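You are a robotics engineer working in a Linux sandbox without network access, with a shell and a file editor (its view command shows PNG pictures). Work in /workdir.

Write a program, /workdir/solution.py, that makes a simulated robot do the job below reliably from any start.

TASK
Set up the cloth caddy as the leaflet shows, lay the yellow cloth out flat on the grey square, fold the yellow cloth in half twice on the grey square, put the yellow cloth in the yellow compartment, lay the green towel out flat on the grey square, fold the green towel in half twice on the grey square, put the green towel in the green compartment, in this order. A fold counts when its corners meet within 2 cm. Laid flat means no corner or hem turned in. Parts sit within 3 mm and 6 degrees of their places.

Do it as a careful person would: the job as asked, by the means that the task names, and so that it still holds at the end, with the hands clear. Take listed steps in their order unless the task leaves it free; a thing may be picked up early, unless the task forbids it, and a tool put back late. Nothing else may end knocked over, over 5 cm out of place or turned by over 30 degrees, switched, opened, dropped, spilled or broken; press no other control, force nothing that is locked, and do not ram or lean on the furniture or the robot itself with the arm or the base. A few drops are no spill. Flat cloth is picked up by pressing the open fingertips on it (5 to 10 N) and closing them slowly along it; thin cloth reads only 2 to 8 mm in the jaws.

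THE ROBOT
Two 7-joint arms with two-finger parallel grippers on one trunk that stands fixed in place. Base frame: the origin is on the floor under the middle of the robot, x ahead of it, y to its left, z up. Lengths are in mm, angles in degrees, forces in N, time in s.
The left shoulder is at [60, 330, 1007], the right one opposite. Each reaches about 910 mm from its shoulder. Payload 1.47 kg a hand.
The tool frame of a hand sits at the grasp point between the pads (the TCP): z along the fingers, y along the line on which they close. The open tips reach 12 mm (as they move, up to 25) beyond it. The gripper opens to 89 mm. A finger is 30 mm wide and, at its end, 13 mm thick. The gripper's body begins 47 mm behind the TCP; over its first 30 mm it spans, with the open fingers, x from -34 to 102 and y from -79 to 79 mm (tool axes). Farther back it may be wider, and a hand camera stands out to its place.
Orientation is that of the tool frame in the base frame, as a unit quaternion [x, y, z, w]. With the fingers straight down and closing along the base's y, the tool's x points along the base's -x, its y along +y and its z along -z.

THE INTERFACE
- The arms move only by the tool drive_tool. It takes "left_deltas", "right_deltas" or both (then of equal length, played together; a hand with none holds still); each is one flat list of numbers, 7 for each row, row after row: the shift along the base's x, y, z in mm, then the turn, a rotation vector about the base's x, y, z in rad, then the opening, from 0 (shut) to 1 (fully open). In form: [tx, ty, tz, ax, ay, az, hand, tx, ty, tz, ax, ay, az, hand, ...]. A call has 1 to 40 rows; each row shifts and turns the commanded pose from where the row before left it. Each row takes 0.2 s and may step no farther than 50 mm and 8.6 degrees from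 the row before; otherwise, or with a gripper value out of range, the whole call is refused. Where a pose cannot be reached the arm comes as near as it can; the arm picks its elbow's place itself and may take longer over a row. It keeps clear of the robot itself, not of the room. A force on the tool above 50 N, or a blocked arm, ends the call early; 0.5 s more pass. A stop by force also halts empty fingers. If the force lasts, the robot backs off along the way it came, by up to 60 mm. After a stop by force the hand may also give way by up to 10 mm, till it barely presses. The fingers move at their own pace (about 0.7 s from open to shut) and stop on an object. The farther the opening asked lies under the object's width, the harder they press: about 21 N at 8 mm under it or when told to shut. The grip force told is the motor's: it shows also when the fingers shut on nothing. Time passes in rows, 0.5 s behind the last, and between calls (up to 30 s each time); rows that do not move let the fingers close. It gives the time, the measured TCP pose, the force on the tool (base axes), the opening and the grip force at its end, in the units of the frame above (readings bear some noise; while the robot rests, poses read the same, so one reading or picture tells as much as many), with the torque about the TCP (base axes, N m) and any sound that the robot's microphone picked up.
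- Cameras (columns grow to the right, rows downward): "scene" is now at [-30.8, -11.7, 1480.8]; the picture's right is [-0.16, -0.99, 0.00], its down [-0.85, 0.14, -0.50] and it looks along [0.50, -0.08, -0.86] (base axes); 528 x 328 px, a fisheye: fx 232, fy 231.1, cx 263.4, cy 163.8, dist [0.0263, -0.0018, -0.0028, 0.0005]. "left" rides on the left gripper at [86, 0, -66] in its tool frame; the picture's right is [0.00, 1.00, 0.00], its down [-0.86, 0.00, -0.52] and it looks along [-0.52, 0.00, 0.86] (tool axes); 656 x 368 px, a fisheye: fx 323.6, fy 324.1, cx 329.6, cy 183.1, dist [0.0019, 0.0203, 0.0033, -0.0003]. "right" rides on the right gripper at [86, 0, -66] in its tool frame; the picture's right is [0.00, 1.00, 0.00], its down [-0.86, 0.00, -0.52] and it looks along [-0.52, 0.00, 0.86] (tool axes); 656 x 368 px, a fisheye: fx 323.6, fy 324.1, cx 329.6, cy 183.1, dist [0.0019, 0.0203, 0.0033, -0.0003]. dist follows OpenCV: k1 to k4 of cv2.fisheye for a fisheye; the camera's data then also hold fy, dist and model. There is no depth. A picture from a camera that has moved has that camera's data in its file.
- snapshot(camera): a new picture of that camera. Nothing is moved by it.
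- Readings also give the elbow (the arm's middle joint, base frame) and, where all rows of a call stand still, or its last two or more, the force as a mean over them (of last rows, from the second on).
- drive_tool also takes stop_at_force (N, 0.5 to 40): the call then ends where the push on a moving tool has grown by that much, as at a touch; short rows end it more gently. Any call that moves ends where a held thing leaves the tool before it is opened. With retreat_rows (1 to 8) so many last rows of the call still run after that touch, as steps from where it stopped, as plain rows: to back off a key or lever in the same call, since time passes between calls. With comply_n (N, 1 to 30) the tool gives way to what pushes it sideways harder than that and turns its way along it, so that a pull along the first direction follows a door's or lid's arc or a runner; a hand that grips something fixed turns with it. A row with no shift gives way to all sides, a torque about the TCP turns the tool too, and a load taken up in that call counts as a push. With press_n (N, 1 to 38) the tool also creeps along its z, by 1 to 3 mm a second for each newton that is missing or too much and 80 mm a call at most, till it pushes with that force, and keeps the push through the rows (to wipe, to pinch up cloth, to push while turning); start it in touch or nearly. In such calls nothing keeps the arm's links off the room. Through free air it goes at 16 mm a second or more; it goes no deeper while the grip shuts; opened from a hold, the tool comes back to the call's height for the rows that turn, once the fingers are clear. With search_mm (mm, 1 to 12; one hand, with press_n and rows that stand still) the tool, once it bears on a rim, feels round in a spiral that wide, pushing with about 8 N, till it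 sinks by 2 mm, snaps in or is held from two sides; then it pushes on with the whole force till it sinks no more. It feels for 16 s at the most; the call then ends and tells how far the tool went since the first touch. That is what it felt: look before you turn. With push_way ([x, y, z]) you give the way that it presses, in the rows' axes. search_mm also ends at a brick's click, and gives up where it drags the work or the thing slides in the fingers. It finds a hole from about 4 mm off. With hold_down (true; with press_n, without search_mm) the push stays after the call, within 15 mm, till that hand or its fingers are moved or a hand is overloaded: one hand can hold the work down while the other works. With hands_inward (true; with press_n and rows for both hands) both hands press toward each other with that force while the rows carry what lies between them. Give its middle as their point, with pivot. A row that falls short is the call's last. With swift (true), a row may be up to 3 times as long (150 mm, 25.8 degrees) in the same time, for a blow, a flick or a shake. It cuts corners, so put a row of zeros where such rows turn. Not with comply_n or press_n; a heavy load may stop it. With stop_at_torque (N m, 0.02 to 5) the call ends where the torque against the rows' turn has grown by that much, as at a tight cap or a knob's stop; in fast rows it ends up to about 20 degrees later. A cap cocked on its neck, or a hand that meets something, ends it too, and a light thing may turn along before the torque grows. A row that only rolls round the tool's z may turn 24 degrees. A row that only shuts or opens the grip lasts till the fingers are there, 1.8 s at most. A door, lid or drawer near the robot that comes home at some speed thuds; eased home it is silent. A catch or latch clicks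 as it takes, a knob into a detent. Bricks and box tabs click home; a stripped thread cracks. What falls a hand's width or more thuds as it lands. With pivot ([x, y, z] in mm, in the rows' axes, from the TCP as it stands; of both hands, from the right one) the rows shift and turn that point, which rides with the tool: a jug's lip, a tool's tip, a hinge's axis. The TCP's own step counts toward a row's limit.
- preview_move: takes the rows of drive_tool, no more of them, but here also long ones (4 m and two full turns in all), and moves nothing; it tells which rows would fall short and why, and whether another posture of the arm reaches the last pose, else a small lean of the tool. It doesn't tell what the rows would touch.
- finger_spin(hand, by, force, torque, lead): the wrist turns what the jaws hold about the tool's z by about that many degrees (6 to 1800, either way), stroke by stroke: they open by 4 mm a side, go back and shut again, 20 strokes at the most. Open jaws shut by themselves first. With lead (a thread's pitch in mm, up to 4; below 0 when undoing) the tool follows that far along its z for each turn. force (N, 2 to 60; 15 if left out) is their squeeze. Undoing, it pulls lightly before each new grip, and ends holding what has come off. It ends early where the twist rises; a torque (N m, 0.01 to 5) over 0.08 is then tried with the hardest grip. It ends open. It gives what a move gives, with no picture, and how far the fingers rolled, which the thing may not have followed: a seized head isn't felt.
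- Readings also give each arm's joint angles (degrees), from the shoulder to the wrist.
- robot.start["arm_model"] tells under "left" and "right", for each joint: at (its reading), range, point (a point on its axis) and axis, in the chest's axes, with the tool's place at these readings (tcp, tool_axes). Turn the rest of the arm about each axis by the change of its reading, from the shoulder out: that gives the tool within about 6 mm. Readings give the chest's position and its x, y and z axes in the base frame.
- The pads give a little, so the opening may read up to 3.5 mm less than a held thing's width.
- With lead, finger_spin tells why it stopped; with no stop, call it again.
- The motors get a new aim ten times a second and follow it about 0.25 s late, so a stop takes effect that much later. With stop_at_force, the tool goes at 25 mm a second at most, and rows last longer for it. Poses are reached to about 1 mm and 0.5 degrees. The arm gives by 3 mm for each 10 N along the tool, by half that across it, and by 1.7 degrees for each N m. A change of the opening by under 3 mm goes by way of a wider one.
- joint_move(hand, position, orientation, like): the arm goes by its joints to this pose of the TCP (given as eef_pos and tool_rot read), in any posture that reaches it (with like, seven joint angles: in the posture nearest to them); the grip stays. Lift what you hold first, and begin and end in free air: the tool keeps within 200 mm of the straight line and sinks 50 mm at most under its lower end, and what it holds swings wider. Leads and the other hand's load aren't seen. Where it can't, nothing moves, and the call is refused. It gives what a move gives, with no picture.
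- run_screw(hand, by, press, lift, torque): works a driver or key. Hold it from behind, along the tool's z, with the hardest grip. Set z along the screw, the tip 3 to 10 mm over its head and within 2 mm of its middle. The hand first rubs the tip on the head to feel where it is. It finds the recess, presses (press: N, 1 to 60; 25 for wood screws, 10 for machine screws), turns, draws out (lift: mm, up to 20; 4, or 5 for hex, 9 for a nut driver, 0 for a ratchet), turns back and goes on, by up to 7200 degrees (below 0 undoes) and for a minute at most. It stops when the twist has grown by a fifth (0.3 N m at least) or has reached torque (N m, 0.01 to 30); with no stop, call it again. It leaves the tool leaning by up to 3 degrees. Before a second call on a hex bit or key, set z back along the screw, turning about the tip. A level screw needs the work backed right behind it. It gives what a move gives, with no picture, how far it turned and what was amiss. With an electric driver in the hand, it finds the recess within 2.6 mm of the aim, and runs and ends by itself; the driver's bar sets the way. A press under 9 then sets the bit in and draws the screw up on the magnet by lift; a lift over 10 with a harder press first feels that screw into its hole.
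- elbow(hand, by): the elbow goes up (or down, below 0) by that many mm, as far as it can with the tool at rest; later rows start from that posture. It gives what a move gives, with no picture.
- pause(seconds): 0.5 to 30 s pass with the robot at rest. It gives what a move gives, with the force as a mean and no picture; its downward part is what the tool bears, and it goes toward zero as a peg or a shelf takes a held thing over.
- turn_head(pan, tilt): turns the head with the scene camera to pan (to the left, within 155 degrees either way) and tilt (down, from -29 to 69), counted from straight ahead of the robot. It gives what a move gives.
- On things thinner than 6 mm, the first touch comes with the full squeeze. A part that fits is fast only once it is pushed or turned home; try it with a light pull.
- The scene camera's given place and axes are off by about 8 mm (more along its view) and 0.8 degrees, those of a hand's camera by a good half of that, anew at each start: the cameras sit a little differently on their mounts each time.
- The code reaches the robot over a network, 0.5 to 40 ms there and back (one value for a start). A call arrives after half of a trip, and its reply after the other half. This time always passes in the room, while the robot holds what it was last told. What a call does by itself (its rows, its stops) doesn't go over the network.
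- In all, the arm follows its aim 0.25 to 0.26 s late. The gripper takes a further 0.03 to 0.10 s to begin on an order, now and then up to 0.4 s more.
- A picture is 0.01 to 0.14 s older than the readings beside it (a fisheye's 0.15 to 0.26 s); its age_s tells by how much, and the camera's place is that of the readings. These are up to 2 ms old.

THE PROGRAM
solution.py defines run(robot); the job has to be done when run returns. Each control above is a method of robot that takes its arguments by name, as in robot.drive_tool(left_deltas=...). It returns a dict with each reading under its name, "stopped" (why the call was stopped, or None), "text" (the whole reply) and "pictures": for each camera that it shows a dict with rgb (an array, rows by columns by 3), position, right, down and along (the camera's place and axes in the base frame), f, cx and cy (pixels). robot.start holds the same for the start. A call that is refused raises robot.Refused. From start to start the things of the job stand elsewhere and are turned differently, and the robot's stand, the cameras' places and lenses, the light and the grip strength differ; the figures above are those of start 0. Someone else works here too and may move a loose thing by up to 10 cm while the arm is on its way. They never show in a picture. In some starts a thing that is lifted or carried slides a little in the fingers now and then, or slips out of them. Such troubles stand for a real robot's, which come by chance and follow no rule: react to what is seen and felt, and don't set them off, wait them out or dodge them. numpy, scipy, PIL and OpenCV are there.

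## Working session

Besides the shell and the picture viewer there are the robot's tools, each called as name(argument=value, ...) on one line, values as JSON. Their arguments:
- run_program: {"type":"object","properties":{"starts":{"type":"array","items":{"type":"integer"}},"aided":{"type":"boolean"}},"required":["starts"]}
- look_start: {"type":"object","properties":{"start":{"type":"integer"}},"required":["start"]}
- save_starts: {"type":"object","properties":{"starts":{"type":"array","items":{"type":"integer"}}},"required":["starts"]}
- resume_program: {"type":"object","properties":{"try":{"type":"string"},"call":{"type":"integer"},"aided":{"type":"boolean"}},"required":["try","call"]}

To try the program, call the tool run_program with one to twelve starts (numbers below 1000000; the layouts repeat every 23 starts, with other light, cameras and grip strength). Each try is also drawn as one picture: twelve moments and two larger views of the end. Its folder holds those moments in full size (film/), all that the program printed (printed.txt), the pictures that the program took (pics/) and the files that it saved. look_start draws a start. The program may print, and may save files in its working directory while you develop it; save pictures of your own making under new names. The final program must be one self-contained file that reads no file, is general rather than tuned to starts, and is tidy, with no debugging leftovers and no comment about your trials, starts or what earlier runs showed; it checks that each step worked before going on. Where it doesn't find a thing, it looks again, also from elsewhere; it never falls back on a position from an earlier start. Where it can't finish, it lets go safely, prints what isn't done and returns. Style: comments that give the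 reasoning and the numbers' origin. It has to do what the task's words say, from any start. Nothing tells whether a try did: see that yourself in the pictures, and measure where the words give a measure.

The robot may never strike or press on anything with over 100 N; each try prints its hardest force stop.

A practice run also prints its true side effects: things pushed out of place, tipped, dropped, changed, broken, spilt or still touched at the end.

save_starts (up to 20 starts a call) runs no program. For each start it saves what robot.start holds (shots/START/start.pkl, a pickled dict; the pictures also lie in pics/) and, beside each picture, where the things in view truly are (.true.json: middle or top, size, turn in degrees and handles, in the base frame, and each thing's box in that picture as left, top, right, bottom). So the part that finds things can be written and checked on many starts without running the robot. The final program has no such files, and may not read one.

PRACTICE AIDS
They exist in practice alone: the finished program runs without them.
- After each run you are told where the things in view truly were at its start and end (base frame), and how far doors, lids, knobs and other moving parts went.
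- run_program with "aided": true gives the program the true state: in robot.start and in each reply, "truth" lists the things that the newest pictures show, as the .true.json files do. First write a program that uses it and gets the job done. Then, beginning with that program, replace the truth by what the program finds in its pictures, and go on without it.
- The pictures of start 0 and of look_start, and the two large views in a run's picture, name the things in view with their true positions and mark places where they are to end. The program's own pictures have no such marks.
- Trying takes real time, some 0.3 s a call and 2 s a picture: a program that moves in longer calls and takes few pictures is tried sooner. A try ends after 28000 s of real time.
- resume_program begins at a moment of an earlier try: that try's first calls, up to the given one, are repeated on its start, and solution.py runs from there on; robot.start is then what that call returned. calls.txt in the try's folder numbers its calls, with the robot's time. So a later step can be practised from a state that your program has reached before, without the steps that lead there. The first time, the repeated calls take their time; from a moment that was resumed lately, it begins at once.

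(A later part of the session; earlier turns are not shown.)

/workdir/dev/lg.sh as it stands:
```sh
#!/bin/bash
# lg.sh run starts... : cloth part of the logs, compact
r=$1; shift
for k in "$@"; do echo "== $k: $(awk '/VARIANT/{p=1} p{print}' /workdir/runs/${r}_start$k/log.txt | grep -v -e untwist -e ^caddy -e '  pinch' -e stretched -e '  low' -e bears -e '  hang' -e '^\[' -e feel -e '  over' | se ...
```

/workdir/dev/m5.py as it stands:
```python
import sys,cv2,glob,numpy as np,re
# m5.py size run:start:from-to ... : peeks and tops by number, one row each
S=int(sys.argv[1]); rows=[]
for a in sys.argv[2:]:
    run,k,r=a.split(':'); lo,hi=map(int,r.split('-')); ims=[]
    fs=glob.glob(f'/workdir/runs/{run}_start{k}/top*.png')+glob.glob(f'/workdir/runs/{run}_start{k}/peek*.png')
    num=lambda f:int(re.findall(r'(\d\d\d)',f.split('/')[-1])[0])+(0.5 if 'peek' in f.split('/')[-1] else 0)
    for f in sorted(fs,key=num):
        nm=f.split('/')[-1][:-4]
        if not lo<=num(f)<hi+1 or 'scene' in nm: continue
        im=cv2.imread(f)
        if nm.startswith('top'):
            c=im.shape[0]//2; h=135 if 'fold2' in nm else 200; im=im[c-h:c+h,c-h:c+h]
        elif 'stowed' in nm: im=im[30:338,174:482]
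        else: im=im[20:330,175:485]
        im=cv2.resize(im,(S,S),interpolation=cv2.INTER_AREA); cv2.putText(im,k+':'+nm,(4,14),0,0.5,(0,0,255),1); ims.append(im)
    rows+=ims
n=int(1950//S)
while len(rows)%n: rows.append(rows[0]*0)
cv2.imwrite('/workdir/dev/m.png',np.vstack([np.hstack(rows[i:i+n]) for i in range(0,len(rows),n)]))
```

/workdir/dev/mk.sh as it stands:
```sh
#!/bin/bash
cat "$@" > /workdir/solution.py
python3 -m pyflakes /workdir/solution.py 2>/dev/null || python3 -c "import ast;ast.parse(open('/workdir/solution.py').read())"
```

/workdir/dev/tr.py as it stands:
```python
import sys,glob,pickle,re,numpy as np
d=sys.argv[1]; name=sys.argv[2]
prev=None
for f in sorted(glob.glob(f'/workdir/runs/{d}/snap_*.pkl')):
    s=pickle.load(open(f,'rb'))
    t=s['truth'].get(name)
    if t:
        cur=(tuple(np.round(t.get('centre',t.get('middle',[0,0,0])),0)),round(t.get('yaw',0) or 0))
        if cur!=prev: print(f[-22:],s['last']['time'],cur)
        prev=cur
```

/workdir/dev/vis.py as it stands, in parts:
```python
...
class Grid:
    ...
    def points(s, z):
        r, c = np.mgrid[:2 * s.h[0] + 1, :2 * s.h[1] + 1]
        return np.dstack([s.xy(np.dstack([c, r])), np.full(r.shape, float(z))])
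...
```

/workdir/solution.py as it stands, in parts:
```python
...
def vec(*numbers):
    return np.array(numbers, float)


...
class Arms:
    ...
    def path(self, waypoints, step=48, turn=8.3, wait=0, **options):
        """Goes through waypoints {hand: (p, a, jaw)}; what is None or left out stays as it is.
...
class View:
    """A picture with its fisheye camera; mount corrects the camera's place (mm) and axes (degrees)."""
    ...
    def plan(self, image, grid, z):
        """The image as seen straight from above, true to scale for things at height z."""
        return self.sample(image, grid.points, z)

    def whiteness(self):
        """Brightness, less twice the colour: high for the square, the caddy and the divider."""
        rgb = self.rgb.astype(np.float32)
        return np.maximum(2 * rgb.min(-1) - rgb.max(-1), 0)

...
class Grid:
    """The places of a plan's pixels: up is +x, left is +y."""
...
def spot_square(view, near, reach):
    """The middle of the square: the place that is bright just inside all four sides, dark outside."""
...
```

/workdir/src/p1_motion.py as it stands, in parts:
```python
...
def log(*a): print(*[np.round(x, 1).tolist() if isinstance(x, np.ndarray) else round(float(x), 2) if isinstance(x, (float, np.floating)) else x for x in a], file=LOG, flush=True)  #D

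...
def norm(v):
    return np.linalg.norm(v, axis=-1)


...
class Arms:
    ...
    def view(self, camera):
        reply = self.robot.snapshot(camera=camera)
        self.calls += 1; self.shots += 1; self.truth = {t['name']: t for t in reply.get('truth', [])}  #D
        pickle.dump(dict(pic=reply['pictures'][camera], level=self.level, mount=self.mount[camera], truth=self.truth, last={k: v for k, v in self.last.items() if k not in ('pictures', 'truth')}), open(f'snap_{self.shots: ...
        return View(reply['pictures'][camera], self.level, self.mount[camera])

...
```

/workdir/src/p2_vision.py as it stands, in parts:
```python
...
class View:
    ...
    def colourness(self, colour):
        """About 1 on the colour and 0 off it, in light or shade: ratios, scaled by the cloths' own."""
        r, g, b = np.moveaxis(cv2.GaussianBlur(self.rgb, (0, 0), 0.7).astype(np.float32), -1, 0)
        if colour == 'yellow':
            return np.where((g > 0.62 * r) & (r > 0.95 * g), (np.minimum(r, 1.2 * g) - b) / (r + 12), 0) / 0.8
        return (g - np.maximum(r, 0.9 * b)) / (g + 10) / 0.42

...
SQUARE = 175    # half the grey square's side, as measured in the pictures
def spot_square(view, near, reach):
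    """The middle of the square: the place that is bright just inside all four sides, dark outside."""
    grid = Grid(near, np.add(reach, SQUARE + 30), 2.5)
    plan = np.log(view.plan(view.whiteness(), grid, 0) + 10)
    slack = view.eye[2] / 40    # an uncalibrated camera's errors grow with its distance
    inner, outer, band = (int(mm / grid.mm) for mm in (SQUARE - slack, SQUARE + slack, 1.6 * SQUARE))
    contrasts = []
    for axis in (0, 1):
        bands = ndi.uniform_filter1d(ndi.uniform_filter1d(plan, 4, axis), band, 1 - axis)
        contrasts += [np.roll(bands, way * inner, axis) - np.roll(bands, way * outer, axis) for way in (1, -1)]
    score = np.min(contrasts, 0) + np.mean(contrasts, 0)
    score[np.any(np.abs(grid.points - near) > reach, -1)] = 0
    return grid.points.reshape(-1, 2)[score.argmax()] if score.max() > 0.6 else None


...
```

```bash
cd /workdir; python3 dev/tr.py 028_start19 'green marker peg';python3 dev/tr.py 028_start19 'yellow marker peg'; awk '/VARIANT/{p=1} p{print}' runs/028_start19/log.txt | head -60 | cut -c1-220; cat runs/028_start19/printed.txt | head -20
```

```text
t19/snap_001_scene.pkl 5.6 ((np.float64(681.0), np.float64(-609.0), np.float64(761.0)), 147)
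t19/snap_025_right.pkl 210.3 ((np.float64(691.0), np.float64(-459.0), np.float64(777.0)), -96)
t19/snap_063_right.pkl 665.9 ((np.float64(864.0), np.float64(-449.0), np.float64(761.0)), -97)
t19/snap_001_scene.pkl 5.6 ((np.float64(505.0), np.float64(-600.0), np.float64(761.0)), -5)
t19/snap_021_right.pkl 162.4 ((np.float64(551.0), np.float64(-467.0), np.float64(777.0)), 120)
t19/snap_063_right.pkl 665.9 ((np.float64(550.0), np.float64(-504.0), np.float64(784.0)), 178)
VARIANT 54
   untwist left [-40.5, -44.9, 54.2, 134.3, 38.3, 49.5, -5.3] [13.8, -23.5, 10.5, 136.1, -11.3, 40.9, 31.5]
   untwist right [108.8, 32.5, -129.7, 129.5, 25.3, 74.5, -23.1] [-10.6, -19.2, 0.0, 130.8, -0.2, 68.4, -0.5]
look 028 t 231.5 cover 0.35 centre [539.6, 159.1] sides [145.4, 195.9, 150.9, 169.9] fill 0.99 seams 4966 oblong [235.4, 156.6, 140.7]
  pinch left 46.0 z [26.5] [37.8] f [8.3] open [4.3] [4.3]
look 031_d t 260.1 cover 0.2 centre [610.1, -215.6] sides [56.8, 154.5, 81.6, 203.7] fill 1.3 seams 3382 oblong [209.9, 93.5, 3.1]
  pinch left 46.0 z [27.9] [37.9] f [7.4] open [5.3] [2.7]
   untwist left [-23.1, 6.0, 64.5, 108.2, -31.0, 50.5, 56.7] [17.9, 3.2, 21.8, 108.3, -25.9, 48.7, 53.0]
look 034_t t 292.8 cover 0.34 centre [608.3, 7.2] sides [252.9, 28.8, 293.7, 70.2] fill 2.12 seams 2132 oblong [295.9, 131.5, 114.7]
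  pinch left 46.0 z [28.5] [37.9] f [6.4] open [2.2] [2.2]
look 036_t t 318.6 cover 0.37 centre [539.5, -42.0] sides [237.3, 154.5, 291.7, 24.6] fill 1.26 seams 1377 oblong [294.2, 154.3, 79.5]
  pinch left 46.0 z [26.4] [38.4] f [6.7] open [3.3] [3.3]
  pinch right 46.0 z [28.0] [39.8] f [6.1] open [0.0] [0.0]
  pinch right 51.0 z [28.4] [40.5] f [7.3] open [2.4] [2.4]
  low 270.01
look 040_x t 359.6 cover 0.38 centre [530.6, -58.8] sides [312.7, 69.0, 264.0, 74.9] fill 1.51 seams 4191 oblong [315.8, 156.6, 76.7]
  pinch left 46.0 z [28.1] [39.5] f [7.6] open [2.3] [2.3]
  pinch right 46.0 z [26.7] [39.5] f [6.7] open [4.8] [4.0]
  low 194.19
  way -1 stretched 188.31 2.3 2.3
look 044_s t 407.9 cover 0.41 centre [519.2, -106.1] sides [316.8, 62.2, 281.8, 56.3] fill 1.82 seams 4384 oblong [320.0, 152.9, 82.7]
  pinch left 46.0 z [26.8] [38.3] f [6.3] open [4.3] [4.3]
look 046_t t 437.1 cover 0.31 centre [559.7, -37.8] sides [327.8, 80.3, 294.2, 11.3] fill 1.82 seams 1475 oblong [326.7, 119.7, 85.6]
  pinch left 46.0 z [30.1] [39.8] f [7.4] open [3.0] [2.4]
  pinch right 46.0 z [26.2] [37.0] f [7.0] open [3.6] [3.4]
  low 161.0
  way 1 stretched 191.3 2.2 3.4
look 049_s t 484.1 cover 0.59 centre [635.4, -88.5] sides [214.6, 211.4, 204.5, 194.9] fill 1.06 seams 1960 oblong [245.5, 227.1, 163.5]
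  pinch left 46.0 z [27.0] [38.8] f [6.2] open [4.4] [4.4]
  pinch right 46.0 z [26.6] [38.7] f [7.6] open [5.5] [2.0]
  low 111.02
  way -1 stretched 114.83 4.4 2.0
look 052_x t 528.0 cover 0.71 centre [587.7, -99.5] sides [215.0, 268.4, 135.7, 261.1] fill 1.16 seams 27 oblong [269.1, 222.2, 1.3]
  pinch left 46.0 z [27.4] [37.4] f [7.7] open [6.4] [4.7]
  pinch right 46.0 z [26.4] [36.2] f [6.9] open [4.6] [4.1]
  way 1 stretched 132.84 4.7 2.4
look 055_x t 574.7 cover 0.65 centre [610.0, -100.0] sides [154.1, 273.5, 185.8, 273.2] fill 1.06 seams 6 oblong [286.0, 192.4, 0.0]
  pinch left 46.0 z [26.9] [38.1] f [7.0] open [3.6] [3.6]
   untwist left [-116.8, 43.0, 122.9, 127.9, -35.3, 80.7, 30.9] [-11.7, -19.3, 0.8, 130.9, 0.4, 68.1, -0.9]
look 058_x t 599.4 cover 0.68 centre [589.1, -62.5] sides [188.9, 259.9, 169.4, 274.3] fill 1.08 seams 301 oblong [281.8, 198.5, 163.9]
  pinch left 46.0 z [26.2] [38.1] f [7.6] open [2.2] [2.2]
  pinch right 46.0 z [26.4] [37.1] f [6.6] open [2.5] [2.5]
  low 178.51
  way -1 stretched 184.6 2.2 2.5
look 061_s t 641.5 cover 0.97 centre [587.5, -105.4] sides [270.3, 265.7, 262.9, 261.7] fill 1.04 seams 0 oblong [275.5, 273.3, 90.4]
FLAT yellow 641.5
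  unmoved 0
  pinch left right 46 z [26.4, 26.2] [38.9, 38.1] f [7.3, 6.4] open [2.7, 2.6] [2.7, 2.6]
  hang 2.7 2.6
STEP yellow 1 True 662.6
   untwist right [-25.0, -17.8, 52.6, 124.3, 0.4, 40.9, 29.4] [-2.5, -12.3, 32.3, 124.0, -11.9, 41.7, 38.1]
look 063fold1 t 667.1 cover 0.49 centre [590.5, -82.2] sides [130.2, 272.4, 130.8, 272.3] fill 1.05 seams 64 oblong [276.9, 138.0, 140.6]
  neat 2 [-2.7, -4.1] 0.98 0
  unmoved 8
   bears 2.2 off 0.18
  scoop 46 open 6.8 6.4
  over 5.5
STEP yellow 2 True 688.0
look 068fold2 t 690.7 cover 0.25 centre [538.2, -35.7] sides [135.2, 133.9, 132.1, 132.1] fill 1.07 seams 306 oblong [141.1, 140.2, 140.7]
  neat 4 [-1.0, -1.9] 0.96 5
Stopped: the yellow cloth could not be folded and put away. Not done: the yellow cloth, the green towel.
```

View /workdir/runs/028_start19/film.png

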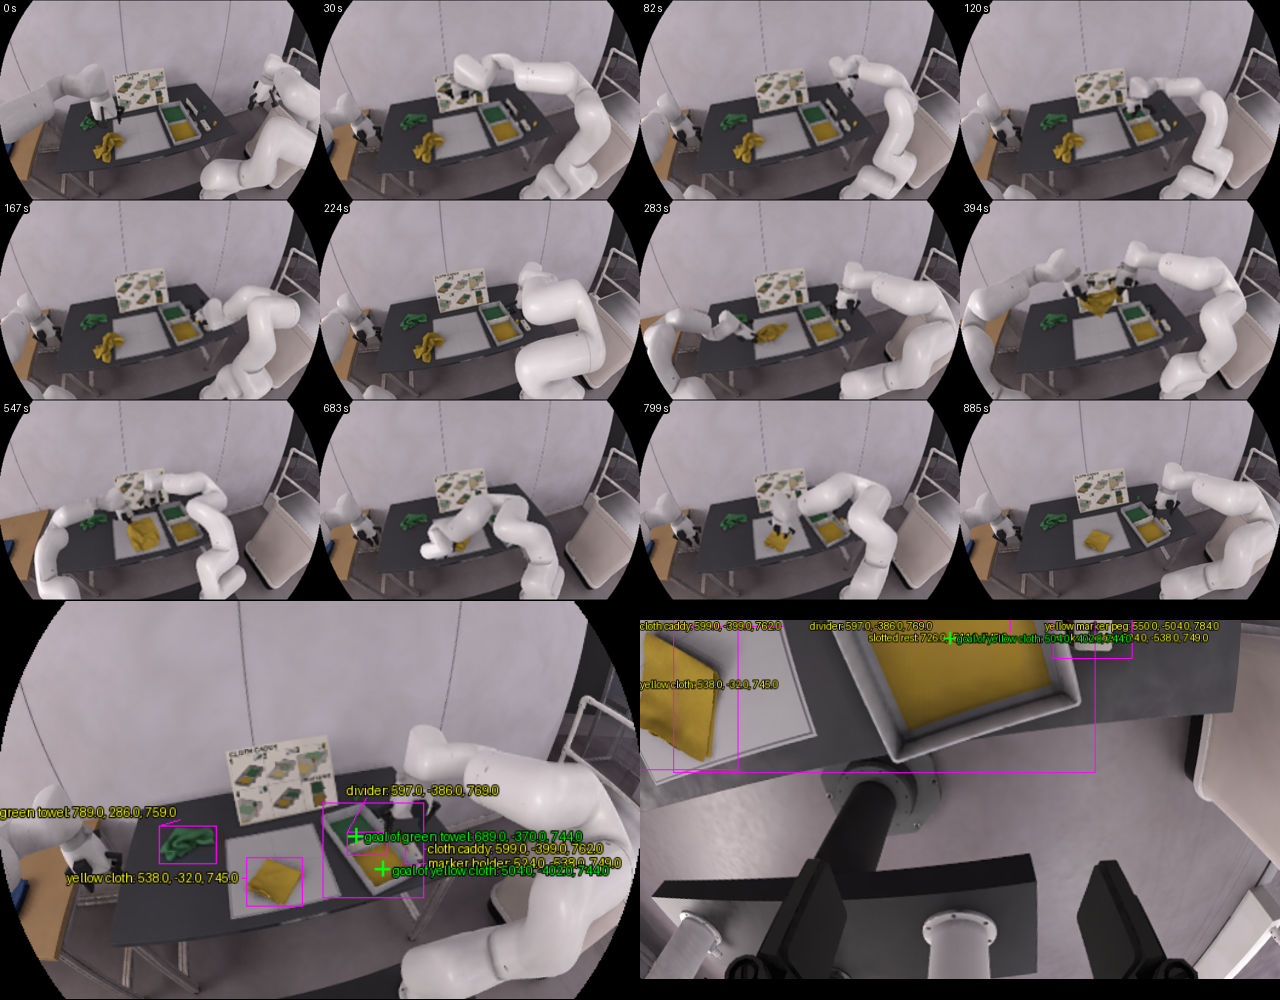

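```bash
cd /workdir; python3 - <<'EOF'
import glob,pickle,numpy as np
for f in sorted(glob.glob('runs/028_start19/snap_*.pkl'))[50:66]:
    s=pickle.load(open(f,'rb')); t=s['truth'].get('cloth caddy')
    print(f[-18:],s['last']['time'],t and (t.get('centre'),t.get('yaw')), s['last']['right_eef_pos'], s['last']['right_joint angles'], s['last']['right_elbow'])
EOF
awk '$0~/6[3-6][0-9]\.[0-9]/' runs/028_start19/calls.txt | cut -c1-200 | head -30
```

```text
snap_051_right.pkl 500.3 ([616.0, -369.0, 762.0], -87.0) [538.7, -142.1, 856.5] [14.3, 16.2, 7.6, 115.8, -3.1, 48.2, 34.3] [186.4, -287.7, 1274.8]
snap_052_right.pkl 528.0 ([616.0, -369.0, 762.0], -87.0) [536.9, -107.9, 1049.7] [4.6, -9.7, 23.2, 122.9, -14.1, 41.0, 36.5] [58.1, -309.6, 1301.6]
/snap_053_left.pkl 532.5 ([616.0, -369.0, 762.0], -87.0) [430.5, -401.3, 998.7] [-5.0, -19.3, -5.2, 131.1, -1.8, 67.8, 0.5] [12.0, -331.0, 1302.1]
snap_054_right.pkl 547.0 ([616.0, -369.0, 762.0], -87.0) [700.5, -178.2, 853.7] [10.1, 43.7, 4.9, 72.8, -3.9, 63.5, 14.6] [294.8, -283.5, 1185.9]
snap_055_right.pkl 574.7 ([616.0, -369.0, 762.0], -87.0) [535.9, -109.6, 1051.5] [20.6, -9.3, 7.9, 122.8, -18.1, 41.8, 39.6] [61.3, -318.5, 1304.1]
/snap_056_left.pkl 579.5 ([616.0, -369.0, 762.0], -87.0) [427.9, -401.6, 1001.5] [8.9, -20.7, -17.6, 130.9, -6.4, 68.9, 4.8] [3.8, -354.1, 1299.4]
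snap_057_right.pkl 590.0 ([616.0, -369.0, 762.0], -87.0) [492.4, -168.9, 857.8] [22.0, 6.9, -1.7, 128.2, 0.8, 44.7, 22.0] [141.7, -302.1, 1291.4]
snap_058_right.pkl 596.0 ([616.0, -369.0, 762.0], -87.0) [538.9, -101.1, 1052.0] [23.9, -7.9, 5.7, 121.1, -19.6, 42.9, 41.5] [70.3, -320.8, 1305.5]
/snap_059_left.pkl 604.4 ([616.0, -369.0, 762.0], -87.0) [427.5, -400.8, 1000.6] [13.4, -21.3, -21.4, 131.0, -8.0, 69.0, 6.1] [6.4, -364.7, 1297.3]
snap_060_right.pkl 615.5 ([616.0, -369.0, 762.0], -87.0) [660.7, -165.3, 854.0] [21.1, 36.2, -7.6, 85.5, 5.3, 58.7, -57.6] [262.6, -259.9, 1211.8]
snap_061_right.pkl 641.5 ([616.0, -369.0, 762.0], -87.0) [535.3, -104.0, 1050.3] [30.2, -8.5, -0.4, 122.0, -20.7, 42.9, 42.0] [68.8, -327.7, 1306.6]
snap_062_right.pkl 645.4 ([616.0, -369.0, 762.0], -87.0) [588.4, -220.0, 854.7] [20.8, 20.8, -9.9, 109.5, 4.6, 50.0, 98.3] [206.8, -282.8, 1261.8]
snap_063_right.pkl 665.9 ([599.0, -399.0, 762.0], -80.0) [518.4, -91.3, 1050.2] [-25.0, -17.8, 52.6, 124.3, 0.4, 40.9, 29.4] [23.6, -268.3, 1296.5]
snap_064_right.pkl 670.5 ([599.0, -399.0, 762.0], -80.0) [680.6, -158.8, 845.9] [-3.6, 45.5, 27.5, 75.5, -19.5, 65.2, -26.3] [300.9, -321.8, 1180.1]
snap_065_right.pkl 676.6 ([599.0, -399.0, 762.0], -80.0) [668.9, -149.5, 766.4] [-2.9, 50.5, 25.7, 80.8, -20.5, 55.3, -24.6] [316.5, -321.0, 1156.5]
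snap_066_right.pkl 683.1 ([599.0, -399.0, 762.0], -80.0) [500.0, -7.6, 775.9] [39.0, 35.3, 13.8, 109.2, -66.9, 60.7, 47.2] [218.9, -189.9, 1217.6]
338 630.6 s drive_tool
339 633.3 s drive_tool
340 634.2 s drive_tool
341 636.5 s drive_tool
342 638.6 s drive_tool
343 641.5 s drive_tool
344 641.5 s snapshot
345 645.4 s drive_tool
346 645.4 s snapshot
347 646.7 s drive_tool
348 647.9 s drive_tool
349 651.0 s drive_tool
350 652.0 s drive_tool
351 653.5 s drive_tool
352 654.5 s drive_tool
353 657.2 s drive_tool
354 659.1 s drive_tool
355 660.9 s drive_tool
356 662.6 s drive_tool
357 665.9 s drive_tool
358 666.0 s snapshot
359 667.1 s joint_move
```

```bash
cd /workdir; for k in 12 13 14 16 17 18 19 21 43 51 52 53; do echo $k $(grep -m1 mounts runs/028_start$k/log.txt | cut -c1-32) $(grep -m1 ^caddy runs/028_start$k/log.txt| cut -c1-40) $(grep ^caddy runs/028_start$k/log.txt| tail -1| cut -c1-40); done; python3 - <<'EOF'
import pickle
s=pickle.load(open('runs/028_start19/snap_001_scene.pkl','rb'))
for n,t in s['truth'].items(): print(n,{k:v for k,v in t.items() if k not in('name','box')})
EOF
ls shots | head -40
```

```text
12 mounts [604.75, -105.54, 0.05, 1 caddy [619.866, -400.328, 0.024, 1.005] caddy [619.766, -400.203, 0.093, 1.006]
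13 mounts [606.53, -54.99, -0.05, 1 caddy [621.25, -349.577, -0.083, 1.004] caddy [621.378, -349.474, -0.126, 1.004]
14 mounts [605.02, -54.62, 0.07, 17 caddy [619.856, -349.692, 0.065, 1.004] caddy [619.652, -350.444, 0.055, 1.003]
16 mounts [604.74, 43.62, 0.06, 175 caddy [620.149, -251.166, 0.02, 1.006] 0 caddy [619.042, -257.957, -0.573, 1.006]
17 mounts [604.49, 45.09, -0.06, 17 caddy [619.337, -250.114, -0.066, 1.005] caddy [619.127, -252.415, 0.034, 1.006]
18 mounts [603.24, -55.33, 0.08, 17 caddy [618.761, -350.601, 0.022, 1.005] caddy [618.257, -351.106, 0.058, 1.005]
19 mounts [604.12, -106.8, 0.03, 17 caddy [615.248, -356.693, 3.061, 1.01] 0 caddy [596.209, -386.809, 9.625, 1.009]
21 mounts [605.54, -54.55, -0.01, 1 caddy [619.722, -349.435, -0.071, 1.008] caddy [619.966, -349.614, -0.076, 1.008]
43 mounts [603.97, 45.28, 0.01, 175 caddy [618.903, -250.334, -0.042, 1.003] caddy [618.453, -250.241, -0.08, 1.003]
51 mounts [605.1, 44.11, 0.03, 175. caddy [620.261, -250.651, -0.031, 1.009] caddy [617.044, -255.876, -0.444, 1.009]
52 mounts [604.34, -105.88, -0.0, 1 caddy [619.328, -401.401, -0.04, 1.004] caddy [619.783, -400.885, -0.013, 1.002]
53 mounts [605.0, -54.7, -0.02, 175 caddy [619.556, -349.517, -0.078, 1.004] caddy [619.581, -351.437, -0.012, 1.006]
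divider {'centre': [726.0, -510.0, 770.0], 'size': [178.0, 4.0, 50.0], 'yaw': 3.0, 'tilt': 0, 'foot_top_z': [745.0, 795.0]}
yellow marker peg {'centre': [505.0, -600.0, 761.0], 'size': [22.0, 22.0, 42.0], 'yaw': -5.0, 'tilt': 0, 'foot_top_z': [740.0, 782.0]}
green marker peg {'centre': [681.0, -609.0, 761.0], 'size': [22.0, 22.0, 42.0], 'yaw': 147.0, 'tilt': 0, 'foot_top_z': [740.0, 782.0]}
yellow cloth {'centre': [536.0, 160.0, 759.0], 'corners': [[568.0, 45.0, 766.0], [657.0, 157.0, 743.0], [529.0, 270.0, 741.0], [416.0, 160.0, 741.0]], 'top_z': 799.0}
grey square {'top': [605.0, -55.0, 740.0], 'size': [350.0, 350.0], 'yaw': -90.0}
yellow compartment {'top': [526.0, -350.0, 744.0], 'size': [176.0, 178.0], 'yaw': -90.0}
green towel {'centre': [789.0, 286.0, 759.0], 'corners': [[829.0, 170.0, 753.0], [897.0, 337.0, 743.0], [757.0, 384.0, 754.0], [764.0, 159.0, 745.0]], 'top_z': 797.0}
green compartment {'top': [714.0, -350.0, 744.0], 'size': [176.0, 178.0], 'yaw': -90.0}
marker holder {'centre': [525.0, -530.0, 749.0], 'size': [40.0, 100.0, 18.0], 'yaw': -90.0, 'tilt': 0, 'foot_top_z': [740.0, 758.0]}
cloth caddy {'centre': [620.0, -363.0, 762.0], 'size': [214.0, 376.0, 45.0], 'yaw': -90.0, 'tilt': 0, 'foot_top_z': [740.0, 785.0]}
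slotted rest {'centre': [726.0, -510.0, 748.0], 'size': [100.0, 40.0, 16.0], 'yaw': 3.0, 'tilt': 0, 'foot_top_z': [740.0, 756.0]}
0
1
10
11
12
13
14
15
16
17
18
19
2
20
21
22
3
4
5
6
7
8
9
```

View /workdir/runs/028_start19/film/00_0s.png

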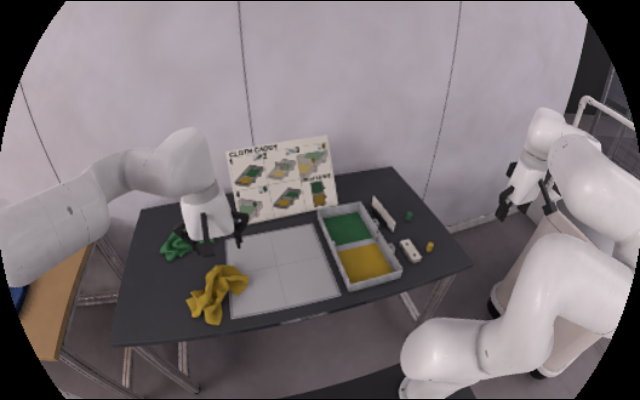

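```bash
cd /workdir; head -5 runs/028_start19/log.txt; grep -h ^mounts runs/02[2-8]*/log.txt | awk '{print $(NF-1), $NF}' | sort -n | awk '{a[NR]=$0} END{print a[1],"|",a[int(NR/2)],"|",a[NR-3],"|",a[NR-2],"|",a[NR-1],"|",a[NR]}'; grep -h ^mounts runs/02[2-8]*/log.txt | awk '{print $NF}' | sort -n | head -5
cd /tmp; python3 - <<'EOF'
import sys,pickle,glob; sys.path.insert(0,'/workdir')
from solution import *
d='/workdir/runs/028_start19/'
def V(n):
    s=pickle.load(open(glob.glob(d+'snap_%03d_*'%n)[0],'rb')); return View(s['pic'],s['level'],s['mount'])
a=spot_square(V(1),vec(600,0),(250,450)); print(a)
print(spot_square(V(2),a,50))
ims=[V(1).plan(V(1).rgb,Grid(vec(600,-50),330,1.2),0), V(2).plan(V(2).rgb,Grid(vec(600,-50),330,1.2),0), V(2).plan(cv2.cvtColor(V(2).whiteness().astype(np.uint8),cv2.COLOR_GRAY2RGB),Grid(vec(600,-50),330,1.2),0)]
cv2.imwrite('/workdir/dev/t.png',np.hstack(ims)[...,::-1])
EOF
```

```text
   feel [545.0, -165.0, 0.0] 0.0 [-1.5, -1.0, 4.7]
level 740.0
mounts [604.12, -106.8, 0.03, 174.18, 4.09, 2.18, 9.93, 0.01, -0.01, -0.1, 1.58, 1.77, 8.42, -0.09, -0.52, -0.12] 0.2 439
caddy [615.248, -356.693, 3.061, 1.01] 0.11 144
caddy [614.907, -356.144, 3.102, 1.009] 0.1 140
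0.16 733 | 0.22 786 | 0.29 763 | 0.29 797 | 0.3 810 | 0.3 812
439
688
724
725
725
[ 630.  -107.5]
[ 605. -105.]
```

View /workdir/dev/t.png

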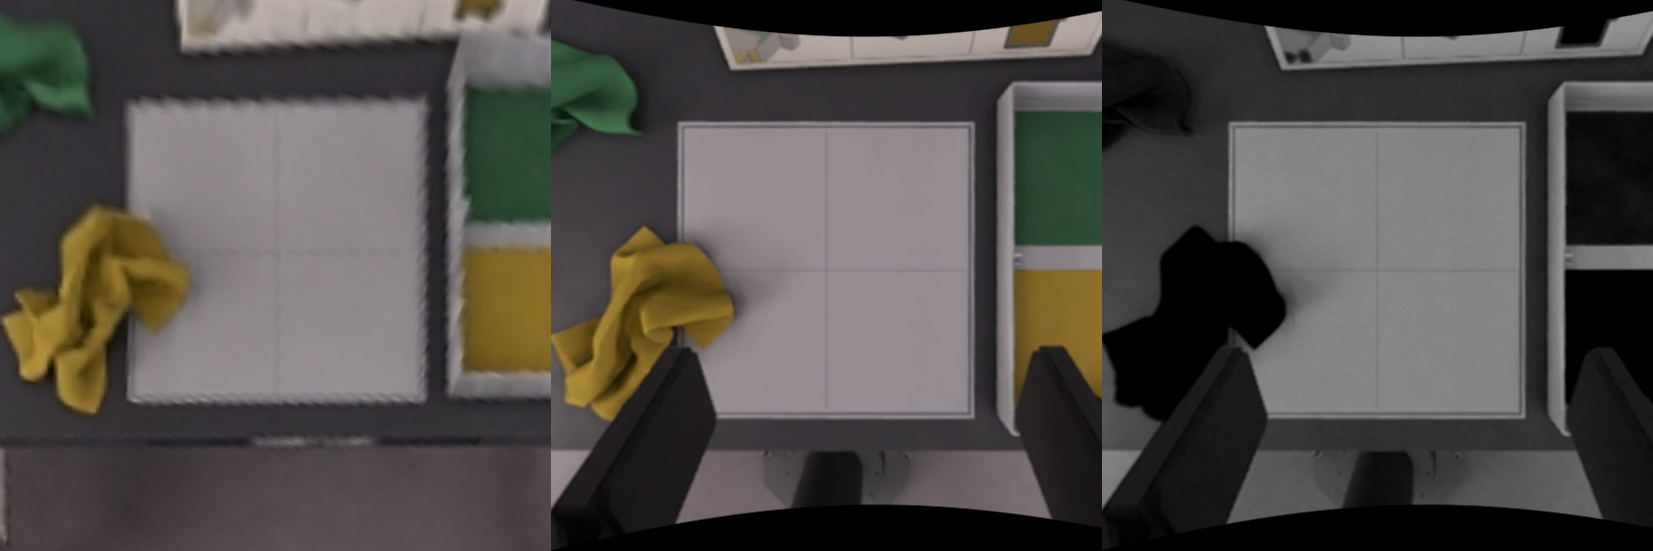

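```bash
cd /workdir/src; python3 - <<'EOF'
s=open('p2_vision.py').read()
old=s[s.index("    plan = np.log(view.plan(view.whiteness(), grid, 0) + 10)"):s.index("    score = np.min(contrasts, 0)")]
new='''    plan = np.log(view.plan(view.whiteness(), grid, 0) + 10)
    # A cloth may lie on an edge, and the caddy's floors are close to one: what is coloured has no say.
    weight = 0.001 + (view.plan(np.maximum(view.colourness('yellow'), view.colourness('green')), grid, 0) < 0.3)
    slack = view.eye[2] / 40    # an uncalibrated camera's errors grow with its distance
    inner, outer, band = (int(mm / grid.mm) for mm in (SQUARE - slack, SQUARE + slack, 1.6 * SQUARE))
    contrasts = []
    for axis in (0, 1):
        size = np.roll((4, band), axis)
        bands = ndi.uniform_filter(plan * weight, size) / ndi.uniform_filter(weight, size)
        contrasts += [np.roll(bands, way * inner, axis) - np.roll(bands, way * outer, axis) for way in (1, -1)]
'''
s=s.replace(old,new)
s=s.replace("    return grid.points.reshape(-1, 2)[score.argmax()] if score.max() > 0.6 else None","    spot_square.score = score  #D\n    return grid.points.reshape(-1, 2)[score.argmax()] if score.max() > 0.6 else None")
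open('p2_vision.py','w').write(s)
EOF
../dev/mk.sh p1_motion.py p2_vision.py p3_caddy.py p4_cloth.py p5_fold.py; cat > ../dev/tsq.py <<'EOF'
import sys,pickle,glob,os; sys.path.insert(0,'/workdir'); os.chdir('/tmp')
from solution import *
res=[]
for d in sorted(glob.glob('/workdir/runs/02[02-8]_*')+glob.glob('/workdir/runs/017_*')):
    try:
        s1=pickle.load(open(d+'/snap_001_scene.pkl','rb')); s2=pickle.load(open(d+'/snap_002_left.pkl','rb'))
    except Exception as e: continue
    if 'grey square' not in s1['truth']: continue
    t=np.array(s1['truth']['grey square']['top'][:2])
    out=[]
    a=None
    for s,near,reach in ((s1,vec(600,0),(250,450)),(s2,None,50)):
        v=View(s['pic'],s['level'],s['mount'])
        a=spot_square(v,a if near is None else near,reach)
        sc=spot_square.score; k=np.unravel_index(sc.argmax(),sc.shape); far=np.hypot(*(np.indices(sc.shape)-np.array(k)[:,None,None]))>(16 if near is not None else 10)
        out+=[None if a is None else round(float(norm(a-t))), round(sc.max(),2), round(sc[far].max(),2)]
        if a is None: a=t
    res.append((d[-12:],*out))
for r in sorted(res,key=lambda r:r[2]-r[3])[:8]: print(r)
print()
for r in sorted(res,key=lambda r:r[5]-r[6])[:8]: print(r)
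print(len(res), max(r[1] or 999 for r in res), max(r[4] or 999 for r in res), min(r[2] for r in res), min(r[5] for r in res))
EOF
python3 ../dev/tsq.py
```

```text
('s/023_start9', 38, np.float64(1.84), np.float64(0.79), 6, np.float64(1.6), np.float64(0.45))
('s/026_start9', 38, np.float64(1.84), np.float64(0.79), 6, np.float64(1.59), np.float64(0.45))
('s/027_start9', 38, np.float64(1.84), np.float64(0.79), 8, np.float64(1.58), np.float64(0.45))
('s/022_start9', 38, np.float64(1.85), np.float64(0.79), 6, np.float64(1.59), np.float64(0.45))
('s/024_start9', 38, np.float64(1.85), np.float64(0.79), 6, np.float64(1.59), np.float64(0.45))
('s/025_start9', 38, np.float64(1.85), np.float64(0.79), 6, np.float64(1.59), np.float64(0.45))
('s/022_start0', 29, np.float64(1.64), np.float64(0.51), 6, np.float64(1.67), np.float64(0.48))
('s/023_start0', 29, np.float64(1.65), np.float64(0.52), 6, np.float64(1.67), np.float64(0.47))

('s/026_start4', 14, np.float64(1.93), np.float64(0.54), 4, np.float64(1.14), np.float64(0.44))
('s/027_start4', 14, np.float64(1.93), np.float64(0.53), 4, np.float64(1.16), np.float64(0.42))
('s/024_start4', 14, np.float64(1.93), np.float64(0.54), 2, np.float64(1.18), np.float64(0.42))
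('s/022_start4', 14, np.float64(1.93), np.float64(0.54), 0, np.float64(1.18), np.float64(0.4))
('s/023_start4', 14, np.float64(1.93), np.float64(0.54), 2, np.float64(1.19), np.float64(0.41))
('s/025_start4', 14, np.float64(1.93), np.float64(0.54), 0, np.float64(1.2), np.float64(0.4))
('/017_start30', 11, np.float64(1.98), np.float64(0.54), 6, np.float64(1.42), np.float64(0.48))
('s/025_start7', 27, np.float64(1.86), np.float64(0.52), 6, np.float64(1.68), np.float64(0.72))
102 38 999 1.64 1.14
```

```bash
cd /workdir; python3 - <<'EOF'
import pickle,glob
for d,n in (('028_start19',61),('028_start19',63),('028_start19',68),('028_start14',78)):
    s=pickle.load(open(glob.glob(f'runs/{d}/snap_{n:03d}*')[0],'rb'))
    for nm in ('yellow cloth','green towel'):
        t=s['truth'].get(nm)
        if t: print(d,n,nm,{k:v for k,v in t.items() if k not in('name','box')})
EOF
dev/lg.sh 028 14 21 12; python3 dev/t12.py both fold2 028:14,21,13,18,43,51,52 >/dev/null; python3 dev/m5.py 320 028:14:60-80
```

```text
028_start19 61 yellow cloth {'centre': [587.0, -104.0, 742.0], 'corners': [[454.0, -242.0, 743.0], [715.0, -232.0, 758.0], [718.0, 34.0, 746.0], [453.0, 25.0, 741.0]], 'top_z': 758.0}
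028_start19 61 green towel {'centre': [789.0, 286.0, 759.0], 'corners': [[829.0, 170.0, 753.0], [897.0, 337.0, 743.0], [757.0, 384.0, 754.0], [764.0, 159.0, 745.0]], 'top_z': 797.0}
028_start19 63 yellow cloth {'centre': [594.0, -80.0, 743.0], 'corners': [[655.0, -223.0, 750.0], [741.0, -121.0, 741.0], [526.0, 55.0, 748.0], [441.0, -50.0, 741.0]], 'top_z': 757.0}
028_start19 63 green towel {'centre': [789.0, 286.0, 759.0], 'corners': [[829.0, 170.0, 753.0], [897.0, 337.0, 743.0], [757.0, 384.0, 754.0], [764.0, 159.0, 745.0]], 'top_z': 797.0}
028_start19 68 yellow cloth {'centre': [538.0, -32.0, 745.0], 'corners': [[544.0, -130.0, 755.0], [636.0, -28.0, 750.0], [524.0, 55.0, 742.0], [442.0, -52.0, 741.0]], 'top_z': 765.0}
028_start19 68 green towel {'centre': [789.0, 286.0, 759.0], 'corners': [[829.0, 170.0, 753.0], [897.0, 337.0, 743.0], [757.0, 384.0, 754.0], [764.0, 159.0, 745.0]], 'top_z': 797.0}
028_start14 78 yellow cloth {'centre': [525.0, -343.0, 749.0], 'corners': [[461.0, -412.0, 746.0], [591.0, -415.0, 755.0], [598.0, -280.0, 757.0], [457.0, -279.0, 748.0]], 'top_z': 765.0}
028_start14 78 green towel {'centre': [548.0, 10.0, 754.0], 'corners': [[549.0, -84.0, 747.0], [646.0, 10.0, 758.0], [534.0, 106.0, 750.0], [454.0, 3.0, 771.0]], 'top_z': 791.0}
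== 14: VARIANT 46 028:0.38 031_d:0.33 034_x:0.51 037_s:0.96 040_s:0.99 FLAT u 0 <1True@373> 042fold1:0.5 neat 2 [-1.5, -3.8] 0.98 0 u 6 sc 7.1 <2True@398> 047fold2:0.25 neat 4 [0.3, -3.4] 0.97 0 u 109 <4False@415> 051fold2:0.25 neat 4 [0.2, -3.4] 0.97 0 u 52 sc 8.4 laid 8.1 stowed 66.06 0 <4True@459> VARIANT 46 060:0.34 062_d:0.48 065_x:0.62 068_s:0.96 071_s:1.01 FLAT u 0 <1True@624> 073fold1:0.51 neat 2 [-2.3, -4.6] 0.97 0 u 73 sc 12.0 <2True@650> 078fold2:0.26 neat 4 [5.3, -9.1] 0.94 99 083_x:0.28 085_d:0.27 088_t:0.28 091_d:0.28 095_x:0.28 SHORT 465 left SHORT 466 left 098_t:0.28 100_d:0.36 104_x:0.38 107_x:0.74 110_s:1.01 FLAT u 0 <1True@957> 112fold1:0.52 neat 2 [0.1, -3.4] 0.96 0 u 163 <2False@963> 114fold1:0.52 neat 2 [-0.1, -2.9] 0.96 0 u 135 <2False@971> 116fold1:0.52 neat 2 [-0.1, -3.0] 0.96 0 u 161 <2False@979> 118fold1:0.52 neat 2 [-0.2, -3.4] 0.96 0 u 161 <2False@987> 120fold1:0.52 neat 2 [-0.1, -3.2] 0.96 0 u 169 <2False@995> 122fold1:0.52 neat 2 [0.1, -3.1] 0.96 0 u 152 <2False@1004> 124fold1:0.52 neat 2 [-0.2, -2.9] 0.96 0 u 160 <2False@1012> 126fold1:0.52 neat 2 [0.1, -2.9] 0.96 0 u 139 <2False@1021> 128fold1:0.52 neat 2 [-0.1, -3.1] 0.96 0 u 158 <2False@1030> 130fold1:0.52 neat 2 [0.0, -3.1] 0.96 0 u 160 <2False@1038> 132fold1:0.52 neat 2 [-0.4, -2.9] 0.96 0 u 232 <2False@1045> 134fold1:0.52 neat 2 [-0.1, -3.1] 0.96 0 FAILED the green cloth could not be folded and put away END 1054.5 
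== 21: VARIANT 46 027:0.32 029_d:0.49 032_x:0.51 035_s:0.97 FLAT u 0 <1True@352> 037fold1:0.49 neat 2 [-2.1, -4.5] 0.98 0 u 46 sc 6.2 <2True@377> 042fold2:0.25 neat 4 [-0.2, -3.1] 0.97 0 u 44 sc 8.1 laid 7.6 stowed 66.09 0 <4True@422> VARIANT 46 052:0.35 054_d:0.59 057_s:0.98 FLAT u 0 <1True@507> 059fold1:0.51 neat 2 [-5.1, -5.3] 0.97 0 u 209 <2False@514> 061fold1:0.51 neat 2 [-5.1, -4.6] 0.97 0 u 202 <2False@522> 063fold1:0.51 neat 2 [-5.7, -5.0] 0.97 0 u 204 <2False@530> 065fold1:0.51 neat 2 [-5.0, -4.7] 0.97 0 u 203 <2False@539> 067fold1:0.51 neat 2 [-4.7, -4.4] 0.97 0 u 195 <2False@548> 069fold1:0.51 neat 2 [-5.2, -4.7] 0.97 0 u 173 <2False@556> 071fold1:0.51 neat 2 [-5.5, -4.8] 0.97 0 u 194 <2False@564> 073fold1:0.51 neat 2 [-5.3, -4.7] 0.97 0 u 190 <2False@571> 075fold1:0.51 neat 2 [-5.4, -4.5] 0.97 0 u 187 <2False@579> 077fold1:0.51 neat 2 [-5.1, -4.8] 0.97 0 u 178 <2False@587> 079fold1:0.51 neat 2 [-5.1, -4.7] 0.97 0 u 210 <2False@596> 081fold1:0.51 neat 2 [-5.3, -4.8] 0.97 0 u 214 <2False@604> 083fold1:0.51 neat 2 [-5.2, -4.6] 0.97 0 u 219 <2False@613> 085fold1:0.51 neat 2 [-5.3, -4.6] 0.97 0 FAILED the green cloth could not be folded and put away END 622.3 
== 12: VARIANT 54 029:0.35 031_d:0.69 034_x:0.56 037_s:0.93 STOP 197 stopped in row 3 (left hand): the held thing left the tool 040_x:0.32 044_s:0.45 048_s:0.49 052_s:0.49 054_t:0.35 058_s:0.59 061_x:0.64 065_x:0.68 070_x:0.67 073_s:0.98 FLAT u 0 <1True@781> 075fold1:0.5 neat 2 [-1.0, -3.0] 0.97 0 u 57 sc 3.6 <2False@798> 078fold1:0.49 neat 2 [-3.7, -2.5] 0.96 0 u 0 sc 3.2 <2False@814> 081fold1:0.48 neat 2 [-6.7, -2.7] 0.95 0 u 6 sc 3.6 <2False@829> 084fold1:0.48 neat 2 [-7.3, -4.0] 0.96 0 u 2 sc 3.0 <2False@844> 087fold1:0.48 neat 2 [-7.9, -3.7] 0.96 0 u 2 sc 3.9 <2False@863> 090fold1:0.48 neat 2 [-7.3, -3.9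] 0.96 4 u 6 sc 3.1 <2False@878> 093fold1:0.48 neat 2 [-7.8, -3.8] 0.96 0 u 6 sc 3.1 <2False@893> 096fold1:0.47 neat 2 [-8.6, -3.3] 0.95 228 100_s:0.48 103_s:0.98 FLAT u 0 <1True@1024> 105fold1:0.5 neat 2 [-1.1, -5.2] 0.99 0 u 0 sc 12.8 <2True@1049> 110fold2:0.28 neat 4 [30.7, 14.3] 0.78 1111 FAILED the yellow cloth could not be laid flat END 1061.5 
```

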